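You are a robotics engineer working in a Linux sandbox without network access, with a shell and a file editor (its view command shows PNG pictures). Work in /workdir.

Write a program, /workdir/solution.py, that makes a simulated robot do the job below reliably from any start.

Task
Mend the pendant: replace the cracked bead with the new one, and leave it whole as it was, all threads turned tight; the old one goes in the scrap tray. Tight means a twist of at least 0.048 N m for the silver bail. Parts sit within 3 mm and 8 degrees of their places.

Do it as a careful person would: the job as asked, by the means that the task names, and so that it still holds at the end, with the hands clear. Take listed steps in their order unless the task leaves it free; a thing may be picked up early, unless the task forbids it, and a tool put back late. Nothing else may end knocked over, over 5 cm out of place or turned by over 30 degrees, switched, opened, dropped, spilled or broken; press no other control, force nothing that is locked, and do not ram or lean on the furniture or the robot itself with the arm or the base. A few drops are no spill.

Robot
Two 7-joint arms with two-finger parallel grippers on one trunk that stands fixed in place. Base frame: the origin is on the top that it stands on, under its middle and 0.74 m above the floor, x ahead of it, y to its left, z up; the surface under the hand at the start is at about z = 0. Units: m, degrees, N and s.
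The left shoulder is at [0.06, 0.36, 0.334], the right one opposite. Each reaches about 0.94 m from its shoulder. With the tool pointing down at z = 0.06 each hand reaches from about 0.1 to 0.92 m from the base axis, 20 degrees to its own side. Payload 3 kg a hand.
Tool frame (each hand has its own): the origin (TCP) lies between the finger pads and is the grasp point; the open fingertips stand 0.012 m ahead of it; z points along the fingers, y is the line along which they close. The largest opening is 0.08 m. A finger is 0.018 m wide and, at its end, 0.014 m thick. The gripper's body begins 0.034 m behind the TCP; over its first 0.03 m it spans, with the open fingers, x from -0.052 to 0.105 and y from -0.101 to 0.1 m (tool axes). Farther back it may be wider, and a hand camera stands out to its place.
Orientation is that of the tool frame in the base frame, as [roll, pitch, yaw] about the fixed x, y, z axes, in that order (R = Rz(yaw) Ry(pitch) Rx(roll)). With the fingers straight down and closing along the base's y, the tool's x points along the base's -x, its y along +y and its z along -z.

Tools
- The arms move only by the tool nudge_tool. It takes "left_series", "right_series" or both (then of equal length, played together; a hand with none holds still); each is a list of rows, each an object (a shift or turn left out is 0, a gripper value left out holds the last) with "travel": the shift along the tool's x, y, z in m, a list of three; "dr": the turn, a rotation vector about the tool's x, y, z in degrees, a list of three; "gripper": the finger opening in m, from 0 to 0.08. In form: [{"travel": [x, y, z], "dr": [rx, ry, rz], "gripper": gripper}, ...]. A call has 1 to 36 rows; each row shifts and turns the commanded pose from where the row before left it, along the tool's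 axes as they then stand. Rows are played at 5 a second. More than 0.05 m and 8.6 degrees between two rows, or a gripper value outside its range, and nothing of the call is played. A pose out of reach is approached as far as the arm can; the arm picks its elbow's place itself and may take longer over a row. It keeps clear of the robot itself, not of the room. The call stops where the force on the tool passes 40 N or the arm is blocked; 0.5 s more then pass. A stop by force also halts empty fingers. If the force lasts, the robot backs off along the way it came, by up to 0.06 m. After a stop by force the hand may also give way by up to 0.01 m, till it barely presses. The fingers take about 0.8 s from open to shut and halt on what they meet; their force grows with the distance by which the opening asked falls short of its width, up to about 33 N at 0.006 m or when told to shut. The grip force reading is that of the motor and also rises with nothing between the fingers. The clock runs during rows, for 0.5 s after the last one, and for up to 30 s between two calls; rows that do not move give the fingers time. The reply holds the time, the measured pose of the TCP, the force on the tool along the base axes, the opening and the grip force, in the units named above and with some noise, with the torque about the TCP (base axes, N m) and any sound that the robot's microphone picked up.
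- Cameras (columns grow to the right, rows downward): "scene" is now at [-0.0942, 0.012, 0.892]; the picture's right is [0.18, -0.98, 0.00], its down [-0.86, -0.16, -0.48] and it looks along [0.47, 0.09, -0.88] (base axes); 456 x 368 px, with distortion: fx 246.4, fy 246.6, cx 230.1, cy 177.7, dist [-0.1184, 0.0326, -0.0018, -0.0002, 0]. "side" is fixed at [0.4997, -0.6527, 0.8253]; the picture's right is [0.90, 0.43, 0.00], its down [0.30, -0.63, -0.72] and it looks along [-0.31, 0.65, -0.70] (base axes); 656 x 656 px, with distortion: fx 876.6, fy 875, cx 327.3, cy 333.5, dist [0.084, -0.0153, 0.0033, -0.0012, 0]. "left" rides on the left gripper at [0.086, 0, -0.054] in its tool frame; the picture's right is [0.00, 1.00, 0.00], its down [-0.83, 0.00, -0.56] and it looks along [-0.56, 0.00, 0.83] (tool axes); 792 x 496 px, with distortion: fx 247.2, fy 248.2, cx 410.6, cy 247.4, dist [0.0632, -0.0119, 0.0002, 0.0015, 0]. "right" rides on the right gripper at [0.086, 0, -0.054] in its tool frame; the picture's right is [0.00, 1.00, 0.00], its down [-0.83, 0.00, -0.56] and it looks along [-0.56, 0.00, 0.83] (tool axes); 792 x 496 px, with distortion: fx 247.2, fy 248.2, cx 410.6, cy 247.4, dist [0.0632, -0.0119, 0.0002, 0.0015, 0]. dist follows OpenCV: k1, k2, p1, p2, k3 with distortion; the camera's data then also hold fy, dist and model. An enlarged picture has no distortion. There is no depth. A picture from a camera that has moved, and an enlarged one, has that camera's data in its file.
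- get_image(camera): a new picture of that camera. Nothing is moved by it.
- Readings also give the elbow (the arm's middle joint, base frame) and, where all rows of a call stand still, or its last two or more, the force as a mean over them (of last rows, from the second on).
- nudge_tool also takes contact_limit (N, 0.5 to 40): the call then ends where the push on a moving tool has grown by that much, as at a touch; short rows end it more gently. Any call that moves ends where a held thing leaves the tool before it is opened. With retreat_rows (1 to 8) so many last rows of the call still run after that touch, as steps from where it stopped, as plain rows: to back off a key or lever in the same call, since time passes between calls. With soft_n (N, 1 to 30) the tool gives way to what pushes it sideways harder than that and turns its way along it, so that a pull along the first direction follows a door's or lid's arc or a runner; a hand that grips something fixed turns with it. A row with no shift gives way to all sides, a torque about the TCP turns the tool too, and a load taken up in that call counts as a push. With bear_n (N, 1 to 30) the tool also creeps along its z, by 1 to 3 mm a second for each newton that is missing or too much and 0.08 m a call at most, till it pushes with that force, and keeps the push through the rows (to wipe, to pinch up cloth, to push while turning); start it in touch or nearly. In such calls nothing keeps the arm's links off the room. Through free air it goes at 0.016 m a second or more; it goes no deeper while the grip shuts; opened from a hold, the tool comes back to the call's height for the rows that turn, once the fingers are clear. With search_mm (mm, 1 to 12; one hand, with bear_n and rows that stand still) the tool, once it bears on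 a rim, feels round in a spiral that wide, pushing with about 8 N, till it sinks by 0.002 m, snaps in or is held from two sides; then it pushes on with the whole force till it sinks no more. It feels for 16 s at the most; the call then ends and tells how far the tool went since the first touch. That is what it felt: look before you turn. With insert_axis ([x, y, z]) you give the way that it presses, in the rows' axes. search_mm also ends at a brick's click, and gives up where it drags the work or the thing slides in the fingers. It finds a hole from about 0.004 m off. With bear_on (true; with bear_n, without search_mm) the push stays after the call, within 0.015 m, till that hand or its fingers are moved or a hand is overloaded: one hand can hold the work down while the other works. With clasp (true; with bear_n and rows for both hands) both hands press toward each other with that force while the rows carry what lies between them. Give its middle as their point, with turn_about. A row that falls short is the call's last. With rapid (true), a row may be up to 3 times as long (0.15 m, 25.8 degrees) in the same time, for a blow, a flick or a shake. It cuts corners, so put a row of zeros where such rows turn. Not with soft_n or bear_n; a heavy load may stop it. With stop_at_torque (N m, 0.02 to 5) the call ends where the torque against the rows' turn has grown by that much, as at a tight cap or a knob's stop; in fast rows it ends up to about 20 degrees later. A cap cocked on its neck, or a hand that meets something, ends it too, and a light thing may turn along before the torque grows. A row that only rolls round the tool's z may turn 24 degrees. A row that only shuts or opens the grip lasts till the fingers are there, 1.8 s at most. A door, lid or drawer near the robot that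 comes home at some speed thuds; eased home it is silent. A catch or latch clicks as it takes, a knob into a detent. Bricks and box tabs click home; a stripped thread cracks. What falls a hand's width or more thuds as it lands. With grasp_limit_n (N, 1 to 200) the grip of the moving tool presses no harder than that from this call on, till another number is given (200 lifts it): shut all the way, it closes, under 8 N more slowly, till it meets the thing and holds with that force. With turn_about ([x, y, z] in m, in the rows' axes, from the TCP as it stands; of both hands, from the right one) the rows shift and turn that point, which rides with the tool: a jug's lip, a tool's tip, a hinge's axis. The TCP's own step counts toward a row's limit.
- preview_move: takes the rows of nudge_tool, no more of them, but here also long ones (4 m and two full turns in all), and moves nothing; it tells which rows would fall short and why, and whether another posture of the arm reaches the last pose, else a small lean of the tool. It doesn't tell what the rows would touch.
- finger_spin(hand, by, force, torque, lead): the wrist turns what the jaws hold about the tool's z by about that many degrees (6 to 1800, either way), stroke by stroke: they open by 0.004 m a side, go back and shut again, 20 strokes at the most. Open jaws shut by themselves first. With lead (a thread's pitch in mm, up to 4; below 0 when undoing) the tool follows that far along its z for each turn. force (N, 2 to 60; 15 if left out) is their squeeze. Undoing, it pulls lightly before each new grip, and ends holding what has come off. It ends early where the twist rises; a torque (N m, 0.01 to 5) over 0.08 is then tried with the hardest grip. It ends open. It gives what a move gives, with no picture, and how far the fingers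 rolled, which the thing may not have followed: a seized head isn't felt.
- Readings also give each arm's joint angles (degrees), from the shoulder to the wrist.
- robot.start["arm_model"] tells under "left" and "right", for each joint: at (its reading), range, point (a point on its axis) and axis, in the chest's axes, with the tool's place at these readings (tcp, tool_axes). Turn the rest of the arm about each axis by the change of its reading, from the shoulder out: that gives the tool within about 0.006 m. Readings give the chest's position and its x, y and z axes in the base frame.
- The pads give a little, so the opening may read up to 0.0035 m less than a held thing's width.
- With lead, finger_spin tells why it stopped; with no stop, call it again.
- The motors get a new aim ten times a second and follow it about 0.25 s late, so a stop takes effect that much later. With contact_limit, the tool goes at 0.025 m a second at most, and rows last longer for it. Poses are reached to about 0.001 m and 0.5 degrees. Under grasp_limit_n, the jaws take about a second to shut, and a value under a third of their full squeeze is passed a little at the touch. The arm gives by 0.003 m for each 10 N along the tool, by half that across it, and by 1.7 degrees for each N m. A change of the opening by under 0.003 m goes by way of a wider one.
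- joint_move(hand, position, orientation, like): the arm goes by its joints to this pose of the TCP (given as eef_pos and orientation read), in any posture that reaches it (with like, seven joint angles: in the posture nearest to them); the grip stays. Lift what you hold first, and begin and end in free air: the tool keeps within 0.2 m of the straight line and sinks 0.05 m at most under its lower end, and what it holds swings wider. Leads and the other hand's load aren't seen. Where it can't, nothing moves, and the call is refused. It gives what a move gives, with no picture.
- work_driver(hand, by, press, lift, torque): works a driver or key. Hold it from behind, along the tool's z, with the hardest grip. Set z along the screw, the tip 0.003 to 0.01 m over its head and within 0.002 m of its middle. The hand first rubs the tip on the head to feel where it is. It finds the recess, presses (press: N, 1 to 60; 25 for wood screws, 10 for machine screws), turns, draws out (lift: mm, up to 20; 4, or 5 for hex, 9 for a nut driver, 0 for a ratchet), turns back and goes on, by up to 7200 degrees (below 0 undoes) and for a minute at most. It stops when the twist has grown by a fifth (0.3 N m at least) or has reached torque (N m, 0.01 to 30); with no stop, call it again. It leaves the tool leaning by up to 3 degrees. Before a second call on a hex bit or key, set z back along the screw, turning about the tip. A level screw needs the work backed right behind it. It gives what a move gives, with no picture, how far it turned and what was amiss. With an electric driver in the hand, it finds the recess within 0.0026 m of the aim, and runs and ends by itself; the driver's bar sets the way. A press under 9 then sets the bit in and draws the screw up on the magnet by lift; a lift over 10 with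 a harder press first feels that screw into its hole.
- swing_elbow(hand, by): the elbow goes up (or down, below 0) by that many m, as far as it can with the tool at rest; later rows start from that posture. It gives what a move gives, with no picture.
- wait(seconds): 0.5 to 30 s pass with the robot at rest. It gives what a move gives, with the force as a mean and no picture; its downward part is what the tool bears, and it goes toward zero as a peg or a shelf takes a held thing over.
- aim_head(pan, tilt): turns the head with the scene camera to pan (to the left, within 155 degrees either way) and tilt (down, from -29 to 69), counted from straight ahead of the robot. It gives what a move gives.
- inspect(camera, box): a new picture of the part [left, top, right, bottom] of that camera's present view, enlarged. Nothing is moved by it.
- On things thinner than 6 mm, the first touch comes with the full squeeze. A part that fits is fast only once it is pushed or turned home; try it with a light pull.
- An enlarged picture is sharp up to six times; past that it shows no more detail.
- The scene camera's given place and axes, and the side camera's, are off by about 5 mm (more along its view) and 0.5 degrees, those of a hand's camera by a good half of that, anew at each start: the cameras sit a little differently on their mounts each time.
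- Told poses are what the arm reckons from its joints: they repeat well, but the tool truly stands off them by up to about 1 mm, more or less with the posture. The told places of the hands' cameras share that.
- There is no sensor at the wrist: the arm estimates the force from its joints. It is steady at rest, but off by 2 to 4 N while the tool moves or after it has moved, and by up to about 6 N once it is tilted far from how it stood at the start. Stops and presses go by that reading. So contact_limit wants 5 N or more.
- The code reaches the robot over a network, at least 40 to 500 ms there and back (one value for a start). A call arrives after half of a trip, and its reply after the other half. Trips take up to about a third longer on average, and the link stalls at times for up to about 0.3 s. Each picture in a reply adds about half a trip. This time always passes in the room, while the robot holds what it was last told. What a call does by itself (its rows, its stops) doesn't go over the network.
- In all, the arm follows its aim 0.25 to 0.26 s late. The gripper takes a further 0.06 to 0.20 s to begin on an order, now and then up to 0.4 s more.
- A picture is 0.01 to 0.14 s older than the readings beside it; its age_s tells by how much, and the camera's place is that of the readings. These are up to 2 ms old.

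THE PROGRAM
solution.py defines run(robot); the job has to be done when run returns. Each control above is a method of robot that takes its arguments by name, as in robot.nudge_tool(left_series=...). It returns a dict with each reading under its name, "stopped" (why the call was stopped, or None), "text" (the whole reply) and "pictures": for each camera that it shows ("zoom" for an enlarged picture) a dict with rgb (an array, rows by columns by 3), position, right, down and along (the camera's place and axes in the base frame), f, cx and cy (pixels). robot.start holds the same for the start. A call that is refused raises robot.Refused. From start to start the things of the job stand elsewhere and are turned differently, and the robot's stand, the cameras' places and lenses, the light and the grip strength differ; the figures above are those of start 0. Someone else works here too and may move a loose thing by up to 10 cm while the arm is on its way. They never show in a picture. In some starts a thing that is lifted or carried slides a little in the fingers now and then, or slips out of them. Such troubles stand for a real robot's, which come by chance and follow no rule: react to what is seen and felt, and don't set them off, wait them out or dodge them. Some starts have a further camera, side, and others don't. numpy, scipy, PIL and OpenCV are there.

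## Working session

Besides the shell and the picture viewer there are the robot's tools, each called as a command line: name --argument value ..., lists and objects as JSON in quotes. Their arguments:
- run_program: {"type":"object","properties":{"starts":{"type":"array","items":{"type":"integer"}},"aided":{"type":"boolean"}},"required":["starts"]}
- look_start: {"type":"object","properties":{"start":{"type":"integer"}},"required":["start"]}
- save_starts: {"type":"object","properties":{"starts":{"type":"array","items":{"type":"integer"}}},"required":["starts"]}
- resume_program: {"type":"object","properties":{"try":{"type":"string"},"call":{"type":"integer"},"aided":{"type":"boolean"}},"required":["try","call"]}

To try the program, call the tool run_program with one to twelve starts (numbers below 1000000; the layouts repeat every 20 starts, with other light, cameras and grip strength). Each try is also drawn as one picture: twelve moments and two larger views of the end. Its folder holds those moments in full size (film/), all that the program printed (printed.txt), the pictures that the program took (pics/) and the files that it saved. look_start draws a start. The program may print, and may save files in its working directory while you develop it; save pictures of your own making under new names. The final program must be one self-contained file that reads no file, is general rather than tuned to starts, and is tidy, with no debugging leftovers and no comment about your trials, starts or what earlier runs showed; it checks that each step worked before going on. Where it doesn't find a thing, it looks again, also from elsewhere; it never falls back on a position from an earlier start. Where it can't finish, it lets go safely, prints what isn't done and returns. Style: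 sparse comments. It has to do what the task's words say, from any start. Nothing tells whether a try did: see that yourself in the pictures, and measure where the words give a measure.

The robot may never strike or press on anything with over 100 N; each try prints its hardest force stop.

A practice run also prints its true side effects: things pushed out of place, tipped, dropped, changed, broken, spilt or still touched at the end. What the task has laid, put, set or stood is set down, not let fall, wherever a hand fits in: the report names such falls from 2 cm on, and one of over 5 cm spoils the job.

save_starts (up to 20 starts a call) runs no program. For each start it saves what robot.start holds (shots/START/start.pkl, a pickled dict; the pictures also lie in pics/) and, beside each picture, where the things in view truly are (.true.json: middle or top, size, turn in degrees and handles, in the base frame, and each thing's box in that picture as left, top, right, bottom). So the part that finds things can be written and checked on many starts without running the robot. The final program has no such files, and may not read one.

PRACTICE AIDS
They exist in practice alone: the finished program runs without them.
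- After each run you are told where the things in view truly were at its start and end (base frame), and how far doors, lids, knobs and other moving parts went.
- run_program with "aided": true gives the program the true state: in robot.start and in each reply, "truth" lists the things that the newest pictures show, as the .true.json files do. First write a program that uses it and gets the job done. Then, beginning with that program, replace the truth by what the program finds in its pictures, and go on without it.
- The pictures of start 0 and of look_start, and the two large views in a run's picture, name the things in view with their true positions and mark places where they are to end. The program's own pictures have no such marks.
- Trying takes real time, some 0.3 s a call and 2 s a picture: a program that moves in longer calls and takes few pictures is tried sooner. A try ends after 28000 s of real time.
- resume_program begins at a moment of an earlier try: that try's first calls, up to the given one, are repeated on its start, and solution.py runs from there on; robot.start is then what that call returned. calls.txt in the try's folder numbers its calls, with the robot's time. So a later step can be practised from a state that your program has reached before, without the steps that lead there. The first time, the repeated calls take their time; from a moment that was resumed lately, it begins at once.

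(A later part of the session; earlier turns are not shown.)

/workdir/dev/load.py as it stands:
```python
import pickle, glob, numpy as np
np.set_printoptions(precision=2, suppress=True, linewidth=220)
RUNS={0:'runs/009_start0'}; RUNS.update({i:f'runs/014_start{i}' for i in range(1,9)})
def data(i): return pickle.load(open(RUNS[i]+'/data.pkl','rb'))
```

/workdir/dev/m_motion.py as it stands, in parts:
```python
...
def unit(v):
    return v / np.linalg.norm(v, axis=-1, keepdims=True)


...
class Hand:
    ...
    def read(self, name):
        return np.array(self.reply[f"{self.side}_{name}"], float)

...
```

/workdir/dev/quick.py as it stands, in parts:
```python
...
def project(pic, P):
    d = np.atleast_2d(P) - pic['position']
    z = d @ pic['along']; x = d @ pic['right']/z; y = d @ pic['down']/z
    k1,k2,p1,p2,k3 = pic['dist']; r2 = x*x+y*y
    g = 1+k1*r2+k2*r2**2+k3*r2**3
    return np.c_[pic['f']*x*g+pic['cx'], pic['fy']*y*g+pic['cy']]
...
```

View /workdir/dev/a.png

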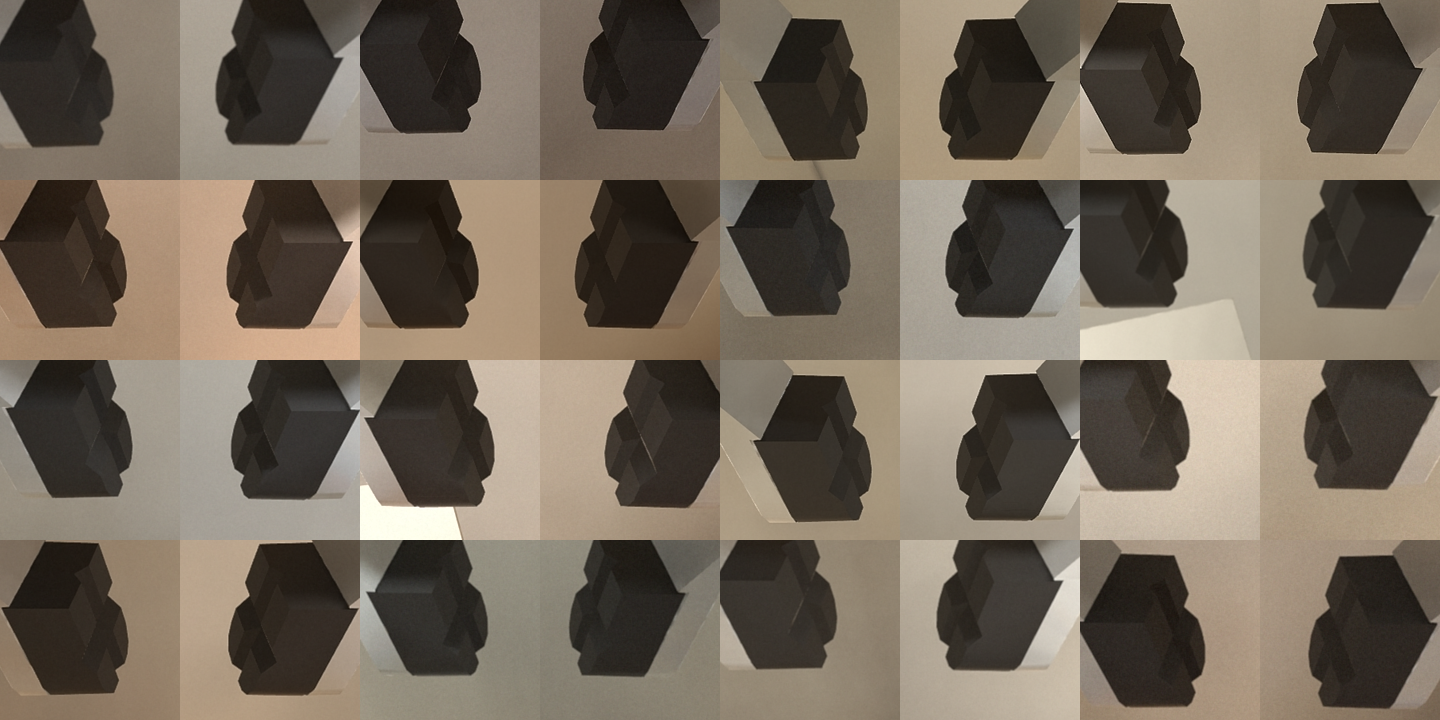

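View /workdir/dev/b.png

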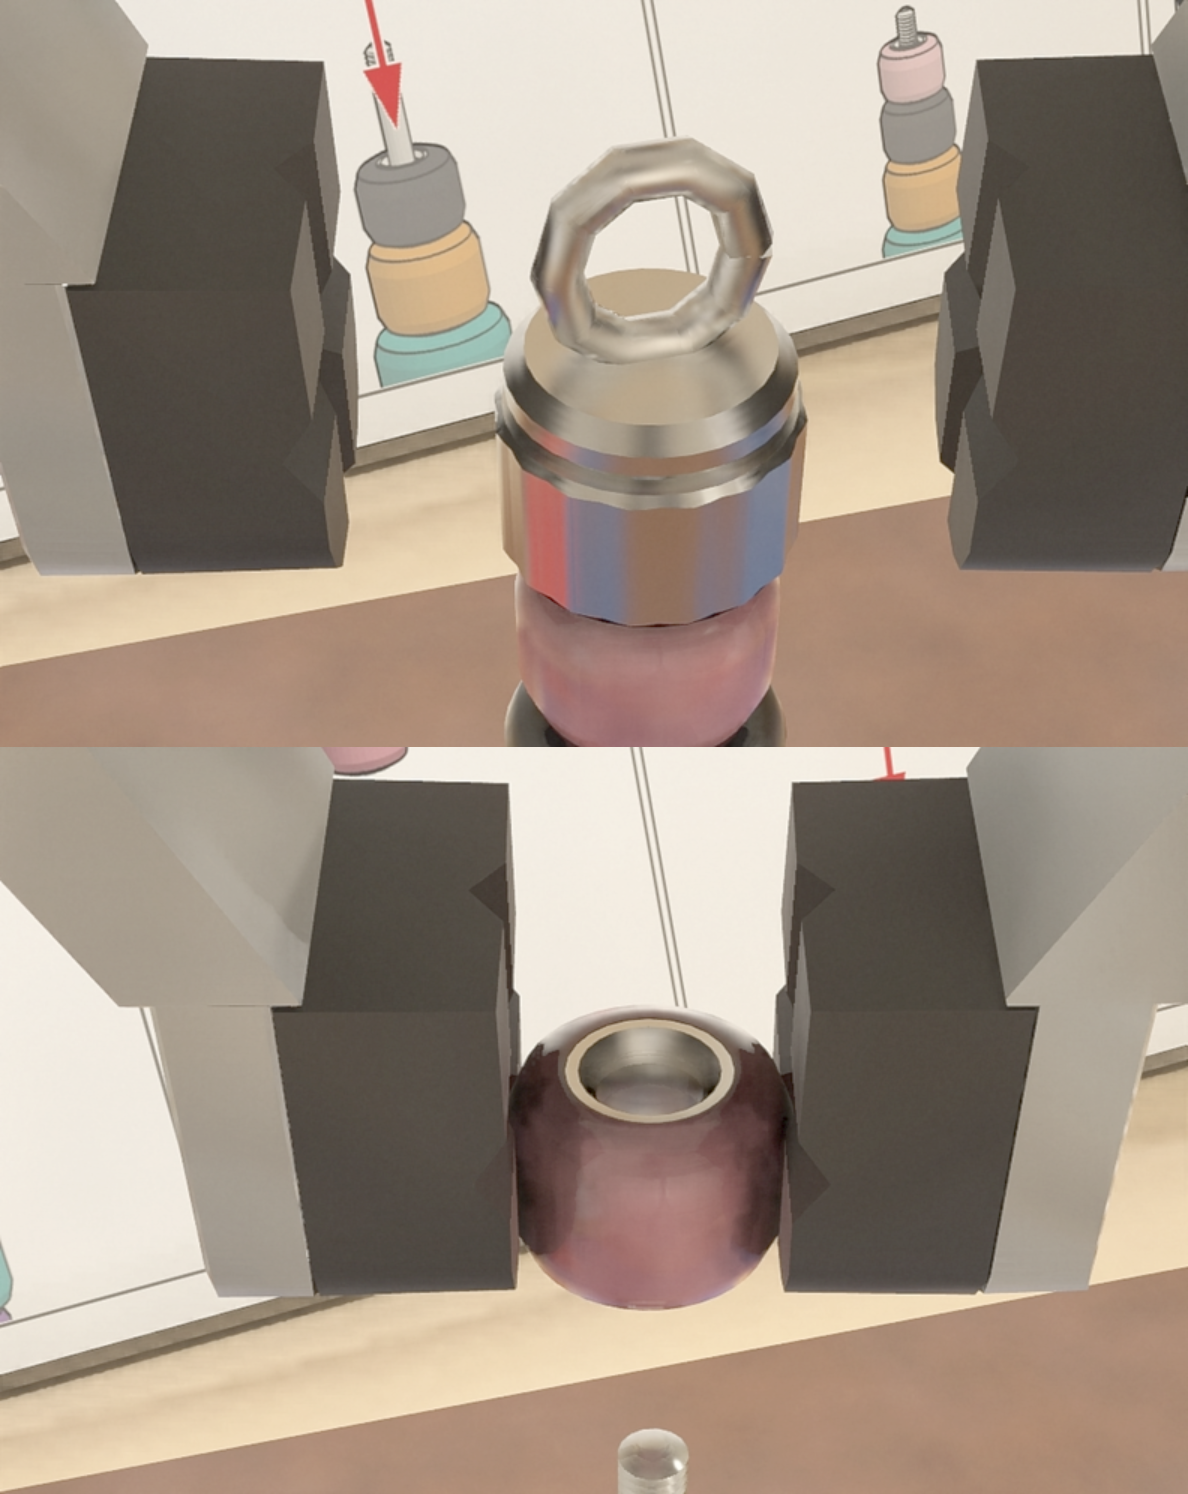

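```bash
cd /workdir; cat > dev/m_fit.py <<'EOF'


# ---------------------------------------------------------------- pictures

class View:
    """A picture from a hand's camera, with the camera's place corrected."""

    def __init__(self, picture, shift):
        self.rgb = picture["rgb"]
        self.origin = np.array(picture["position"]) + shift
        self.axes = np.array([picture["right"], picture["down"], picture["along"]])
        self.focal = np.array([picture["f"], picture.get("fy", picture["f"])])
        self.centre = np.array([picture["cx"], picture["cy"]])
        self.dist = picture.get("dist")
        self.slopes = {}

    def project(self, points):
        d = (points - self.origin) @ self.axes.T
        flat = d[..., :2] / np.maximum(d[..., 2:], 1e-3)
        if self.dist is not None:
            r2 = np.minimum((flat ** 2).sum(-1, keepdims=True), 4.0)
            bend = np.array([self.dist[3], self.dist[2]])
            flat = flat * (1 + self.dist[0] * r2 + self.dist[1] * r2 ** 2 + 2 * flat @ bend[:, None]) + r2 * bend
        return flat * self.focal + self.centre

    def inside(self, pixels, margin=3):
        return ((pixels > margin) & (pixels < np.array(self.rgb.shape[1::-1]) - margin)).all(-1)

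    def scale(self, point):
        """Pixels per metre there."""
        return self.focal[0] / max((point - self.origin) @ self.axes[2], 0.02)

    def edges(self, pixels, normals, blur):
        """The step in colour across the normals, less that along them."""
        if blur not in self.slopes:
            smooth = cv2.GaussianBlur(np.sqrt(self.rgb.astype(np.float32) + 4), (0, 0), blur)
            self.slopes[blur] = [cv2.Sobel(smooth, -1, dx, 1 - dx, scale=blur * 2.5 / 8) for dx in (1, 0)]
        gx, gy = (sample(g, pixels) for g in self.slopes[blur])
        nx, ny = normals.T.astype(np.float32)[:, :, None]
        return np.linalg.norm(gx * nx + gy * ny, axis=-1) - np.linalg.norm(gx * ny - gy * nx, axis=-1)


def sample(image, pixels):
    return cv2.remap(image, pixels.astype(np.float32), None, cv2.INTER_LINEAR)


def saturate(step):
    step = np.maximum(step, 0)
    return step / (step + 0.8)


# ---------------------------------------------------------------- fitting shapes to pictures

def turned(profile, sides=40):
    """Points on a body of revolution about z; the profile is (radius, z) in mm."""
    angles = np.linspace(0, 2 * np.pi, sides, endpoint=False)
    return np.vstack([np.c_[r * np.cos(angles), r * np.sin(angles), np.full(sides, z)] for r, z in profile]) / 1000


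def outline(view, shapes, pos, axes, spacing=0.0006):
    """Points on the outlines of convex shapes, each of which hides the later ones, and their normals."""
    points, normals, covers = [], [], []
    for cloud in shapes:
        pixels = view.project(cloud @ axes.T + pos)
        a = cv2.convexHull(pixels.astype(np.float32), returnPoints=False)[:, 0]
        b = np.roll(a, -1)
        along = pixels[b] - pixels[a]
        length = np.linalg.norm(along, axis=1) + 1e-9
        ends = np.cumsum(length)
        total = ends[-1] if len(a) > 2 else ends[0]
        count = int(np.clip(total / (spacing * view.scale(pos)), 6, 120))
        at = (np.arange(count) + 0.5) * total / count
        i = np.searchsorted(ends, at)
        rest = ((ends[i] - at) / length[i])[:, None]
        spots = pixels[b[i]] - along[i] * rest
        shown = np.ones(count, bool)
        for corners, outward in covers:
            shown &= ((spots[:, None] - corners) * outward).sum(-1).max(1) > 1.5
        outward = along[:, ::-1] * [1, -1] / length[:, None]
        points.append((cloud[a[i]] * rest + cloud[b[i]] * (1 - rest))[shown])
        normals.append(outward[i][shown])
        if len(a) > 2:
            covers.append((pixels[a], outward))
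    return np.vstack(points), np.vstack(normals)


def search(views, shapes, pos, axes, offsets, step):
    """The best of the offsets from pos, and its score."""
    total = np.zeros(len(offsets))
    for view in views:
        points, normals = outline(view, shapes, pos, axes, 2 * step)
        pixels = view.project(points @ axes.T + pos + offsets[:, None])
        blur = max(round(0.5 * step * view.scale(pos)), 1)
        total += saturate(view.edges(pixels, normals, blur)).mean(1)
    return pos + offsets[total.argmax()], total.max() / len(views)


def grid(spread, step, frame=np.eye(3)):
    ticks = [np.arange(-round(s / step), round(s / step) + 1) * step for s in spread]
    return np.stack(np.meshgrid(*ticks), -1).reshape(-1, 3) @ frame.T


def refine(views, shapes, pos, axes, freedom, frame=np.eye(3), prior=None):
    """Pulls the outlines onto the edges. freedom: how far pos (m) and axes (rad) may go along frame."""
    freedom = np.asarray(freedom, float)
    state = np.r_[frame.T @ (pos - (pos if prior is None else prior)), 0, 0, 0]
    base, upright = pos - frame @ state[:3], axes

    def pose(s):
        return base + frame @ s[:3], Rotation.from_rotvec(frame @ s[3:]).as_matrix() @ upright

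    for reach in (0.0012, 0.0008, 0.0005, 0.0003, 0.0003):
        pos, axes = pose(state)
        rows, gaps, weights, scores = [], [], [], []
        for view in views:
            points, normals = outline(view, shapes, pos, axes)
            pixels, scale = view.project(points @ axes.T + pos), view.scale(pos)
            ticks = np.linspace(-1, 1, 25)
            span = max(reach * scale, 2.0)
            steps = view.edges(pixels + span * ticks[:, None, None] * normals, normals, 1.5)
            best = (steps * np.exp(-ticks[:, None] ** 2)).argmax(0)
            weight = saturate(steps[best, np.arange(len(best))]) * view.inside(pixels) / (1 + (3 * ticks[best]) ** 2)
            moved = [pose(state + 1e-4 * e) for e in np.eye(6)]
            rows.append(np.array([((view.project(points @ r.T + p) - pixels) * normals).sum(1) for p, r in moved]).T
                        / (1e-4 * scale))
            gaps.append(span * ticks[best] / scale)
            weights.append(weight)
            scores.append(saturate(steps[10:15].max(0))[view.inside(pixels)].sum() / len(best))
        rows, gaps, weights = np.vstack(rows), np.concatenate(gaps), np.concatenate(weights) / 0.0002 ** 2
        stiffness = 1 / np.maximum(freedom, 1e-7) ** 2
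        state = state + np.linalg.solve(rows.T * weights @ rows + np.diag(stiffness),
                                        rows.T * weights @ gaps - stiffness * state)
    return (*pose(state), np.mean(scores))
EOF
cat > dev/vt.py <<'EOF'
import sys,time; sys.path.insert(0,'/workdir/dev')
from load import *
for m in ('m_motion','m_fit'): exec(open(f'/workdir/dev/{m}.py').read())
def overlay(view,shapes,pos,axes=np.eye(3),crop=None,k=1.0,text='',gamma=.7):
    im=(255*(view.rgb[:,:,::-1]/255.)**gamma).astype('uint8'); im=cv2.resize(im,None,fx=k,fy=k,interpolation=cv2.INTER_CUBIC if k>1 else cv2.INTER_AREA)
    P,N=outline(view,shapes,pos,axes); px=(view.project(P@axes.T+pos)+.5)*k-.5
    for p in px: cv2.circle(im,(int(round(p[0]*8)),int(round(p[1]*8))),8,(0,255,0),-1,cv2.LINE_AA,3)
    if crop:
        c=(px.max(0)+px.min(0))/2; im=cv2.getRectSubPix(im,crop,(float(round(c[0])),float(round(c[1]))))
    im=im[::-1,::-1].copy(); cv2.putText(im,text,(3,14),0,.45,(0,255,255),1); return im
def sheet(ims,cols,name='a'):
    ims=list(ims)
    while len(ims)%cols: ims.append(np.zeros_like(ims[0]))
    cv2.imwrite(f'/workdir/dev/{name}.png',np.vstack([np.hstack(ims[i:i+cols]) for i in range(0,len(ims),cols)]))
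EOF
cat > dev/t1.py <<'EOF'
from vt import *
def pads(w):
    L=[((-9,1.5,-6),(-9,8,-6)),((8.5,2,11.5),(8.5,9,11.5)),((9,9.7,-5),(9,9.7,10)),((-8,8.5,-6),(8,8.5,-6)),((-9,1,-6),(-3,1,-6))]
    return [(np.array(l)+[0,w*500,0])*[1,s,1]/1000 for l in L for s in (1,-1)]
ims=[]
for i in range(9):
    for d in data(i)[:2]:
        v=View(d['pic'],0); t=time.time(); S=pads(d['width'])
        p,s=search([v],S,d['pos'],d['rot'],grid((.007,.006,.009),.0008,v.axes.T),.0008)
        p2,R,s2=refine([v],S,p,d['rot'],[.01]*3+[.005]*3)
        print(i,d['side'],v.axes@(p-d['pos'])*1000,round(s,2),v.axes@(p2-d['pos'])*1000,round(s2,2),Rotation.from_matrix(d['rot'].T@R).as_rotvec(degrees=True),round(time.time()-t,2))
        if len(ims)<12: ims.append(overlay(v,S[::2],p2,R,(400,400),2))
sheet(ims,4)
EOF
cd dev; python3 t1.py
```

```text
Traceback (most recent call last):
  File "/workdir/dev/t1.py", line 7, in <module>
    for d in data(i)[:2]:
             ~~~~^^^
  File "/workdir/dev/load.py", line 4, in data
    def data(i): return pickle.load(open(RUNS[i]+'/data.pkl','rb'))
                                    ~~~~^^^^^^^^^^^^^^^^^^^^^^^^^^
FileNotFoundError: [Errno 2] No such file or directory: 'runs/009_start0/data.pkl'
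```

View /workdir/dev/a.png

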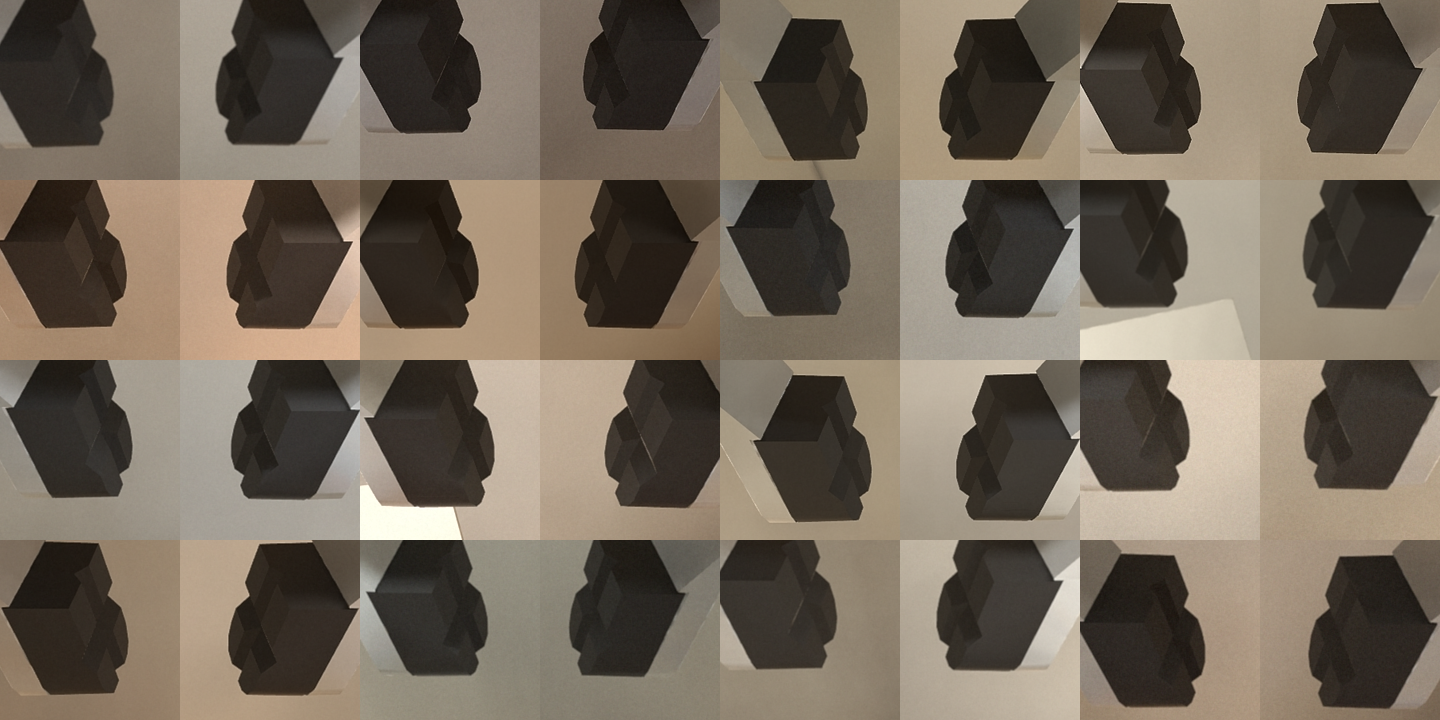

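```bash
cd /workdir/dev; sed -i "s#open(RUNS#open('/workdir/'+RUNS#" load.py; python3 t1.py
```

```text
0 left [2.4 0.  1.6] 0.67 [ 2.37 -0.55  1.21] 0.66 [ 0.07  0.14 -0.04] 0.1
0 right [0.8 2.4 0.8] 0.62 [ 0.87  1.46 -0.13] 0.66 [ 0.16  0.11 -0.06] 0.07
1 left [-1.6 -0.8  8. ] 0.67 [-1.47 -1.43  7.73] 0.66 [-0.09  0.12  0.01] 0.07
1 right [ 1.6 -1.6  0.8] 0.64 [ 1.53 -1.89  1.2 ] 0.67 [0.   0.18 0.04] 0.06
2 left [-0.  -0.   2.4] 0.66 [-0.14 -0.84  1.33] 0.67 [-0.14  0.1   0.03] 0.07
2 right [1.6 0.  2.4] 0.66 [ 1.57 -0.77  1.42] 0.65 [0.02 0.16 0.03] 0.07
3 left [0.  1.6 2.4] 0.64 [-0.19  0.9   1.45] 0.67 [-0.13  0.14  0.05] 0.07
3 right [ 2.4  1.6 -2.4] 0.63 [ 2.06  1.69 -2.24] 0.7 [-0.09  0.18  0.05] 0.07
4 left [-0.8  0.8  0.8] 0.66 [-0.86  0.32  0.51] 0.67 [-0.1   0.12  0.02] 0.07
4 right [-2.4 -0.8 -0.8] 0.65 [-2.43 -1.67 -1.65] 0.66 [ 0.12  0.08 -0.01] 0.07
5 left [-3.2 -1.6  4.8] 0.66 [-2.98 -1.95  4.46] 0.68 [ 0.1   0.13 -0.06] 0.07
5 right [ 1.6  1.6 -2.4] 0.62 [ 1.92  0.83 -2.85] 0.66 [ 0.1   0.09 -0.05] 0.07
6 left [ 0.  -1.6  0.8] 0.67 [-0.05 -2.35 -0.  ] 0.66 [-0.12  0.15  0.04] 0.07
6 right [1.6 3.2 6.4] 0.66 [1.68 2.54 6.18] 0.67 [-0.08  0.17  0.07] 0.06
7 left [1.6 2.4 0.8] 0.67 [1.82 1.88 0.57] 0.67 [-0.13  0.04  0.07] 0.07
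7 right [ 0.  -4.   0.8] 0.61 [-0.27 -4.28  0.54] 0.67 [-0.06  0.14  0.06] 0.07
8 left [-0.   0.   7.2] 0.67 [-0.05 -0.46  6.74] 0.68 [ 0.06  0.12 -0.04] 0.08
8 right [ 2.4 -0.8 -3.2] 0.66 [ 2.38 -1.52 -3.99] 0.66 [ 0.06  0.12 -0.01] 0.06
```

View /workdir/dev/a.png

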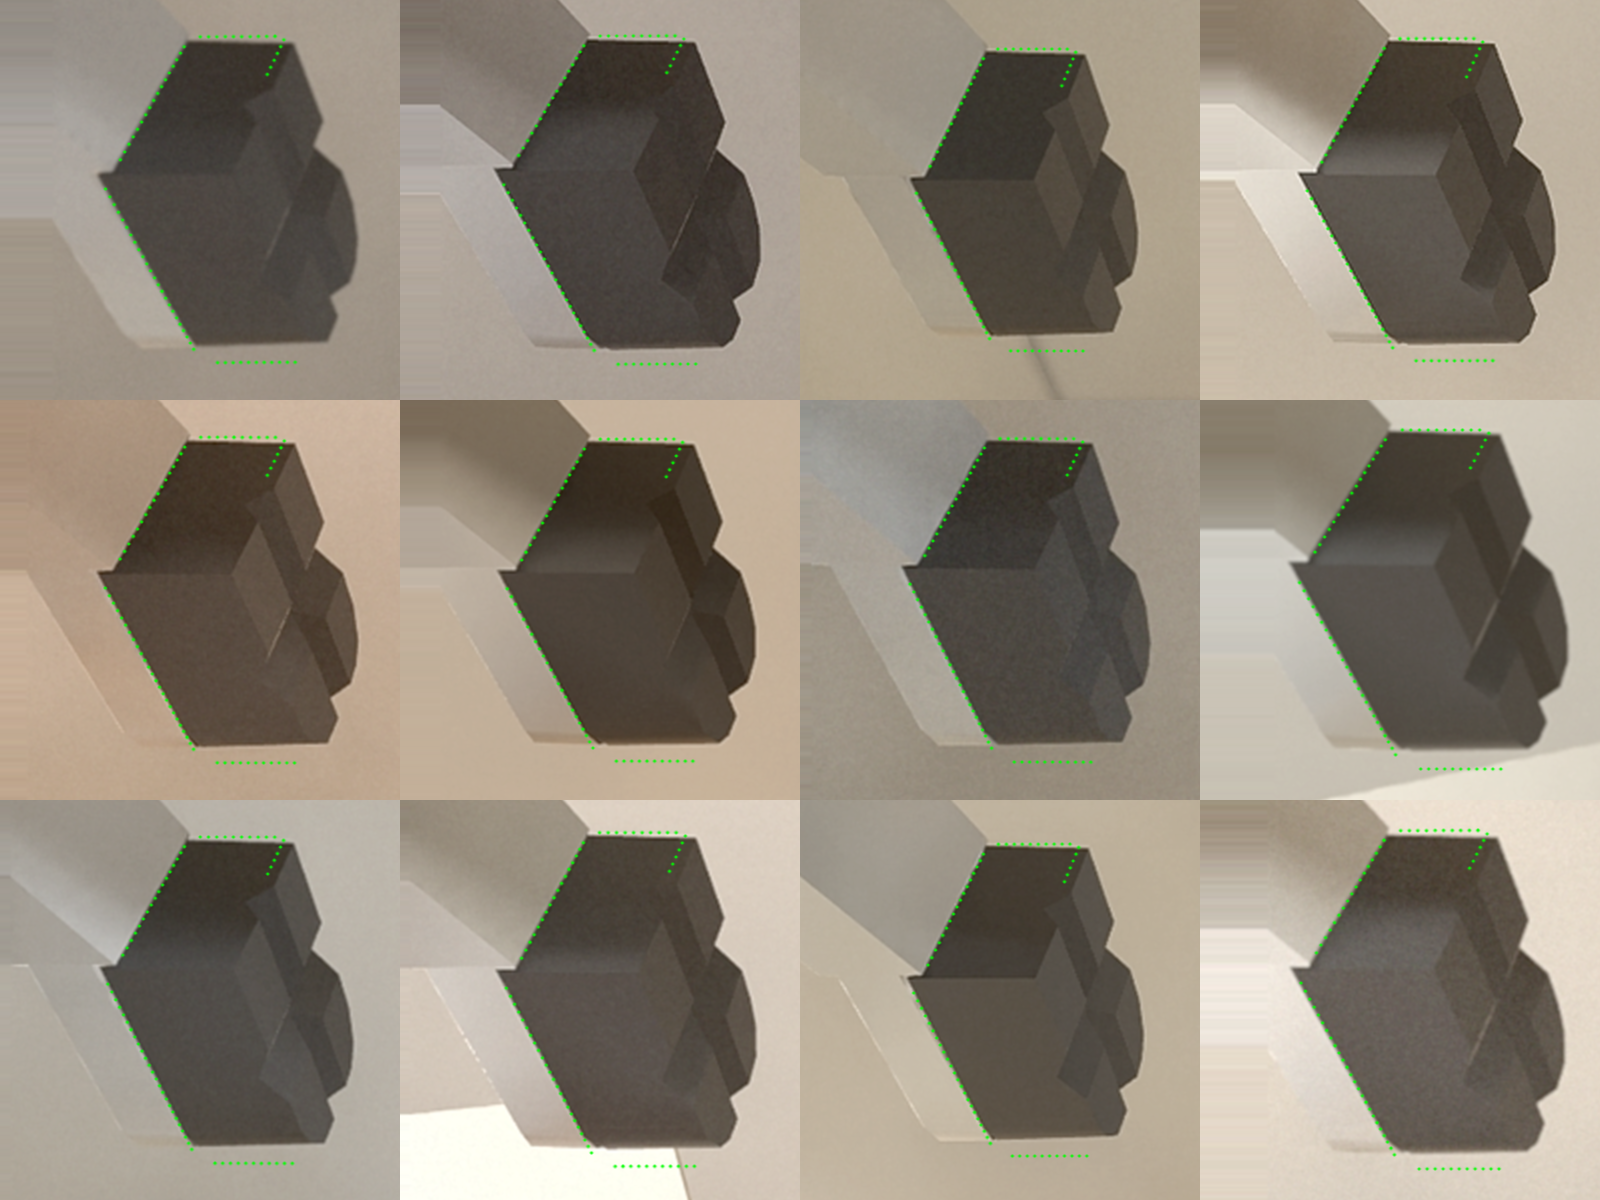

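```bash
cd /workdir/dev; cat > t2.py <<'EOF'
from vt import *
from scipy.optimize import least_squares
def pads(w,g):
    a,z0,zt,yn,yt,yi,an=g
    L=[((-a,1.5,z0),(-a,7.5,z0)),((a-.5,2,zt),(a-.5,8.5,zt)),((a,yn,z0+1),(a,yn,9)),((-a+1,yt,z0),(a-1,yt,z0)),((-a,yi,z0+.5),(-a,yi-an,z0+5.5))]
    return [(np.array(l)+[0,w*500,0])*[1,s,1]/1000 for l in L for s in (1,-1)]
g=np.array([8.75,-6,10,9.7,8.5,.8,.5])
cams=[]
for i in range(9):
    D=data(i)
    for d in D[:2]:
        more=[e for e in D if e['side']==d['side'] and e['tag'] in('at bail','off pink bead','off silver bail','over new bead')]
        v=View(d['pic'],0); S=pads(d['width'],g)
        p,s=search([v],S,d['pos'],d['rot'],grid((.007,.006,.01),.0008,v.axes.T),.0008)
        p,R,s=refine([v],S,p,d['rot'],[.01]*3+[0]*3)
        cams.append(dict(i=i,ds=[d]+more,vs=[View(e['pic'],0) for e in [d]+more],x=np.r_[d['rot'].T@(p-d['pos'])*1000,0,0,0]))
def proj(v,d,x,P):
    o=d['rot'].T@(v.origin-d['pos'])
    Q=Rotation.from_rotvec(x[3:],degrees=True).apply(P+x[:3]/1000-[0,0,0])
    return v.project(Q@d['rot'].T+d['pos'])
for reach in (.0009,.0005,.0003):
    obs=[]
    for k,c in enumerate(cams):
        for d,v in zip(c['ds'],c['vs']):
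            for j,L in enumerate(pads(d['width'],g)):
                t=np.linspace(0,1,8)[:,None]; px=proj(v,d,c['x'],L[0]*(1-t)+L[1]*t); n=unit(px[-1]-px[0])[::-1]*[1,-1]
                ticks=np.linspace(-1,1,61)*reach*v.scale(d['pos']); N=np.tile(n,(8,1))
                e=v.edges(px+ticks[:,None,None]*N,N,1.5); b=e.argmax(0); ok=v.inside(px,15)&(e.max(0)>.5)
                if ok.sum()>3: obs.append((k,d,v,j,t[ok],(px+ticks[b,None]*N)[ok],n))
    def res(z):
        gg=np.r_[z[0],-6,z[1:6]]; X=z[6:].reshape(-1,6); out=[]; cache={}
        for k,d,v,j,t,px,n in obs:
            L=cache.setdefault(id(d),pads(d['width'],gg))[j] if id(d) not in cache else cache[id(d)][j]
            out.append((proj(v,d,X[k],L[0]*(1-t)+L[1]*t)-px)@n/v.scale(d['pos'])*1000/.1)
        return np.concatenate(out+[X[:,3:].ravel()/.3])
    from scipy.sparse import lil_matrix
    z=np.r_[g[0],g[2:],np.concatenate([c['x'] for c in cams])]
    ks=np.concatenate([[o[0]]*len(o[4]) for o in obs]+[np.repeat(np.arange(len(cams)),3)]); Sp=lil_matrix((len(ks),len(z))); Sp[:,:6]=1
    for r,k in enumerate(ks): Sp[r,6+6*k:12+6*k]=1
    r=least_squares(res,z,loss='soft_l1',jac_sparsity=Sp,diff_step=1e-4,x_scale=1,max_nfev=15); z=r.x
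    g=np.r_[z[0],-6,z[1:6]]
    for c,x in zip(cams,z[6:].reshape(-1,6)): c['x']=x
    print(g,np.median(np.abs(r.fun))*.1)
X=np.array([c['x'] for c in cams]); print(X); print(X.mean(0),X.std(0))
EOF
time python3 t2.py
```

```text
[ 8.55 -6.    9.73  9.46  8.19 -0.08 -0.  ] 0.08132043662536957
[ 8.53 -6.    9.76  9.44  8.16 -0.06  0.05] 0.08201275133105268
[ 8.51 -6.    9.77  9.45  8.16 -0.06  0.05] 0.08030041062827169
[[ 0.76  2.56  0.95  0.31 -0.36  0.25]
 [-0.28  0.81 -1.26  0.13  0.19 -0.2 ]
 [-2.35 -1.57  6.72 -0.16  0.08 -0.23]
 [ 1.55  1.37  1.68 -0.19  0.   -0.23]
 [ 0.55  0.54  1.07  0.69  1.21  1.3 ]
 [ 0.63  1.5   1.21 -0.07  0.31 -0.06]
 [-0.7  -0.59  0.23 -0.71  0.23 -0.72]
 [ 0.67  1.95 -3.19 -0.26  0.3  -0.08]
 [ 0.18 -1.11 -0.22 -0.44  0.5  -0.48]
 [ 3.13 -2.39 -0.79  0.13  0.12  0.15]
 [-0.19 -3.21  4.36 -0.18 -0.38 -0.44]
 [ 1.79  1.94 -3.16  0.15  0.12 -0.09]
 [ 2.76 -0.03  0.93 -0.1   0.28  0.03]
 [-4.83  1.17  3.23 -0.64  0.44 -0.76]
 [-0.65  2.05 -0.77  0.14 -1.87  0.58]
 [ 3.99 -0.29  2.46 -0.08  0.25  0.17]
 [-2.6  -0.    5.38  0.19  0.17 -0.02]
 [ 4.32  2.29 -2.8  -0.    0.63 -0.15]]
[ 0.49  0.39  0.89 -0.06  0.12 -0.05] [2.26 1.62 2.72 0.32 0.59 0.46]
real	0m7.933s
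user	0m7.560s
sys	0m0.580s
```

```bash
cd /workdir/dev; cat > m_shapes.py <<'EOF'


def pad_edges(opening):
    lines = np.array([[(-8.5, 1, -5), (-8.5, 7.5, -5)], [(8, 2, 10.8), (8, 8.5, 10.8)],
                      [(8.5, 9.45, -4), (8.5, 9.45, 9.5)], [(-7.5, 8.15, -5), (7.5, 8.15, -5)],
                      [(-8.5, 0, -4.5), (-8.5, 0, 0.5)]]) / 1000 + [0, opening / 2, 0]
    return [*lines, *(lines * [1, -1, 1])]
EOF
cat >> vt.py <<'EOF'
exec(open('/workdir/dev/m_shapes.py').read())
def calib(D):
    out={}
    for d in D[:2]:
        v=View(d['pic'],0); S=pad_edges(d['width'])
        p,s=search([v],S,d['pos'],d['rot'],grid((.007,.007,.012),.0008,v.axes.T),.0008)
        p,R,s=refine([v],S,p,d['rot'],[.01]*3+[0]*3); out[d['side']]=d['rot'].T@(d['pos']-p)
    return out
def views(i):
    D=data(i); c=calib(D)
    for d in D: d['view']=View(d['pic'],d['rot']@c[d['side']]); d['start']=i
    return D
EOF
cat > t3.py <<'EOF'
from vt import *
def bead(R,h,n=3.5):
    t=np.linspace(-np.pi/2,np.pi/2,19)[1:-1]
    return [turned([(3.2,h/2)]),turned([(4,h/2)]),turned(zip(R*np.cos(t)**(2/n),h/2*np.sign(t)*np.abs(np.sin(t))**(2/n)))]
B={'pink bead':(7,10),'black bead':(8,11),'amber bead':(9,13),'new bead':(11,16)}
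ims=[]
D=views(5)
for kind in ('pick','over'):
  for n,(R,h) in B.items():
    d=[d for d in D if d['tag']==kind+' '+n][-1]; v=d['view']; S=bead(R,h); c=np.array(d['truth'][n]['centre'])
    if kind=='pick': c[2]=.008+h/2000
    p,s=search([v],S,c,np.eye(3),grid((.004,.004,0),.0004),.0004)
    p,A,s2=refine([v],S,p,np.eye(3),[.01,.01,0,0,0,0]); print(n,(p-c)*1000,s,s2)
    ims.append(overlay(v,S,p,A,(400,400),1.7*7/R*(1 if kind=='over' else 1.3)*1.1,n))
for tag in ('pick silver bail','over silver bail','at bail','stack b'):
    d=[d for d in D if d['tag']==tag][-1]; v=d['view']; c=np.array(d['truth']['silver bail']['centre']); c[2]=d['truth']['silver bail']['foot_top_z'][0]
    S=[turned([(6,12)]),turned([(7.1,10.7),(6,12)]),turned([(7.4,7.5)]),turned([(7.4,0.5),(7.4,7.5)])]
    p,s=search([v],S,c,np.eye(3),grid((.004,.004,0),.0004),.0004)
    p,A,s2=refine([v],S,p,np.eye(3),[.01,.01,0,0,0,0]); print(tag,(p-c)*1000,s,s2)
    ims.append(overlay(v,S,p,A,(400,400),1.6 if tag[0] in 'oa' else 2,tag))
sheet(ims,4)
EOF
python3 t3.py
```

```text
pink bead [-0.43 -0.72  0.  ] 0.7007099390029907 0.7099776
black bead [-0.21  0.07  0.  ] 0.6643173694610596 0.7215823
amber bead [ 1.03 -0.37  0.  ] 0.6980358362197876 0.7122428
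new bead [ 1.24 -2.44  0.  ] 0.5532116293907166 0.5429559
pink bead [-0.81  0.27  0.  ] 0.7139221429824829 0.7499809
black bead [ 0.23 -0.8   0.  ] 0.8206033110618591 0.77215314
amber bead [-0.75  0.14  0.  ] 0.755548894405365 0.7327749
new bead [-1.24  0.38  0.  ] 0.6496777534484863 0.61111766
pick silver bail [-1.19 -0.56 -0.  ] 0.5647137761116028 0.61500907
over silver bail [-1.02 -0.44 -0.  ] 0.3568359613418579 0.365655
at bail [-1.04 -0.21 -0.  ] 0.460717111825943 0.39154667
stack b [ 0.82 -0.65 -0.  ] 0.5663735270500183 0.5878261
```

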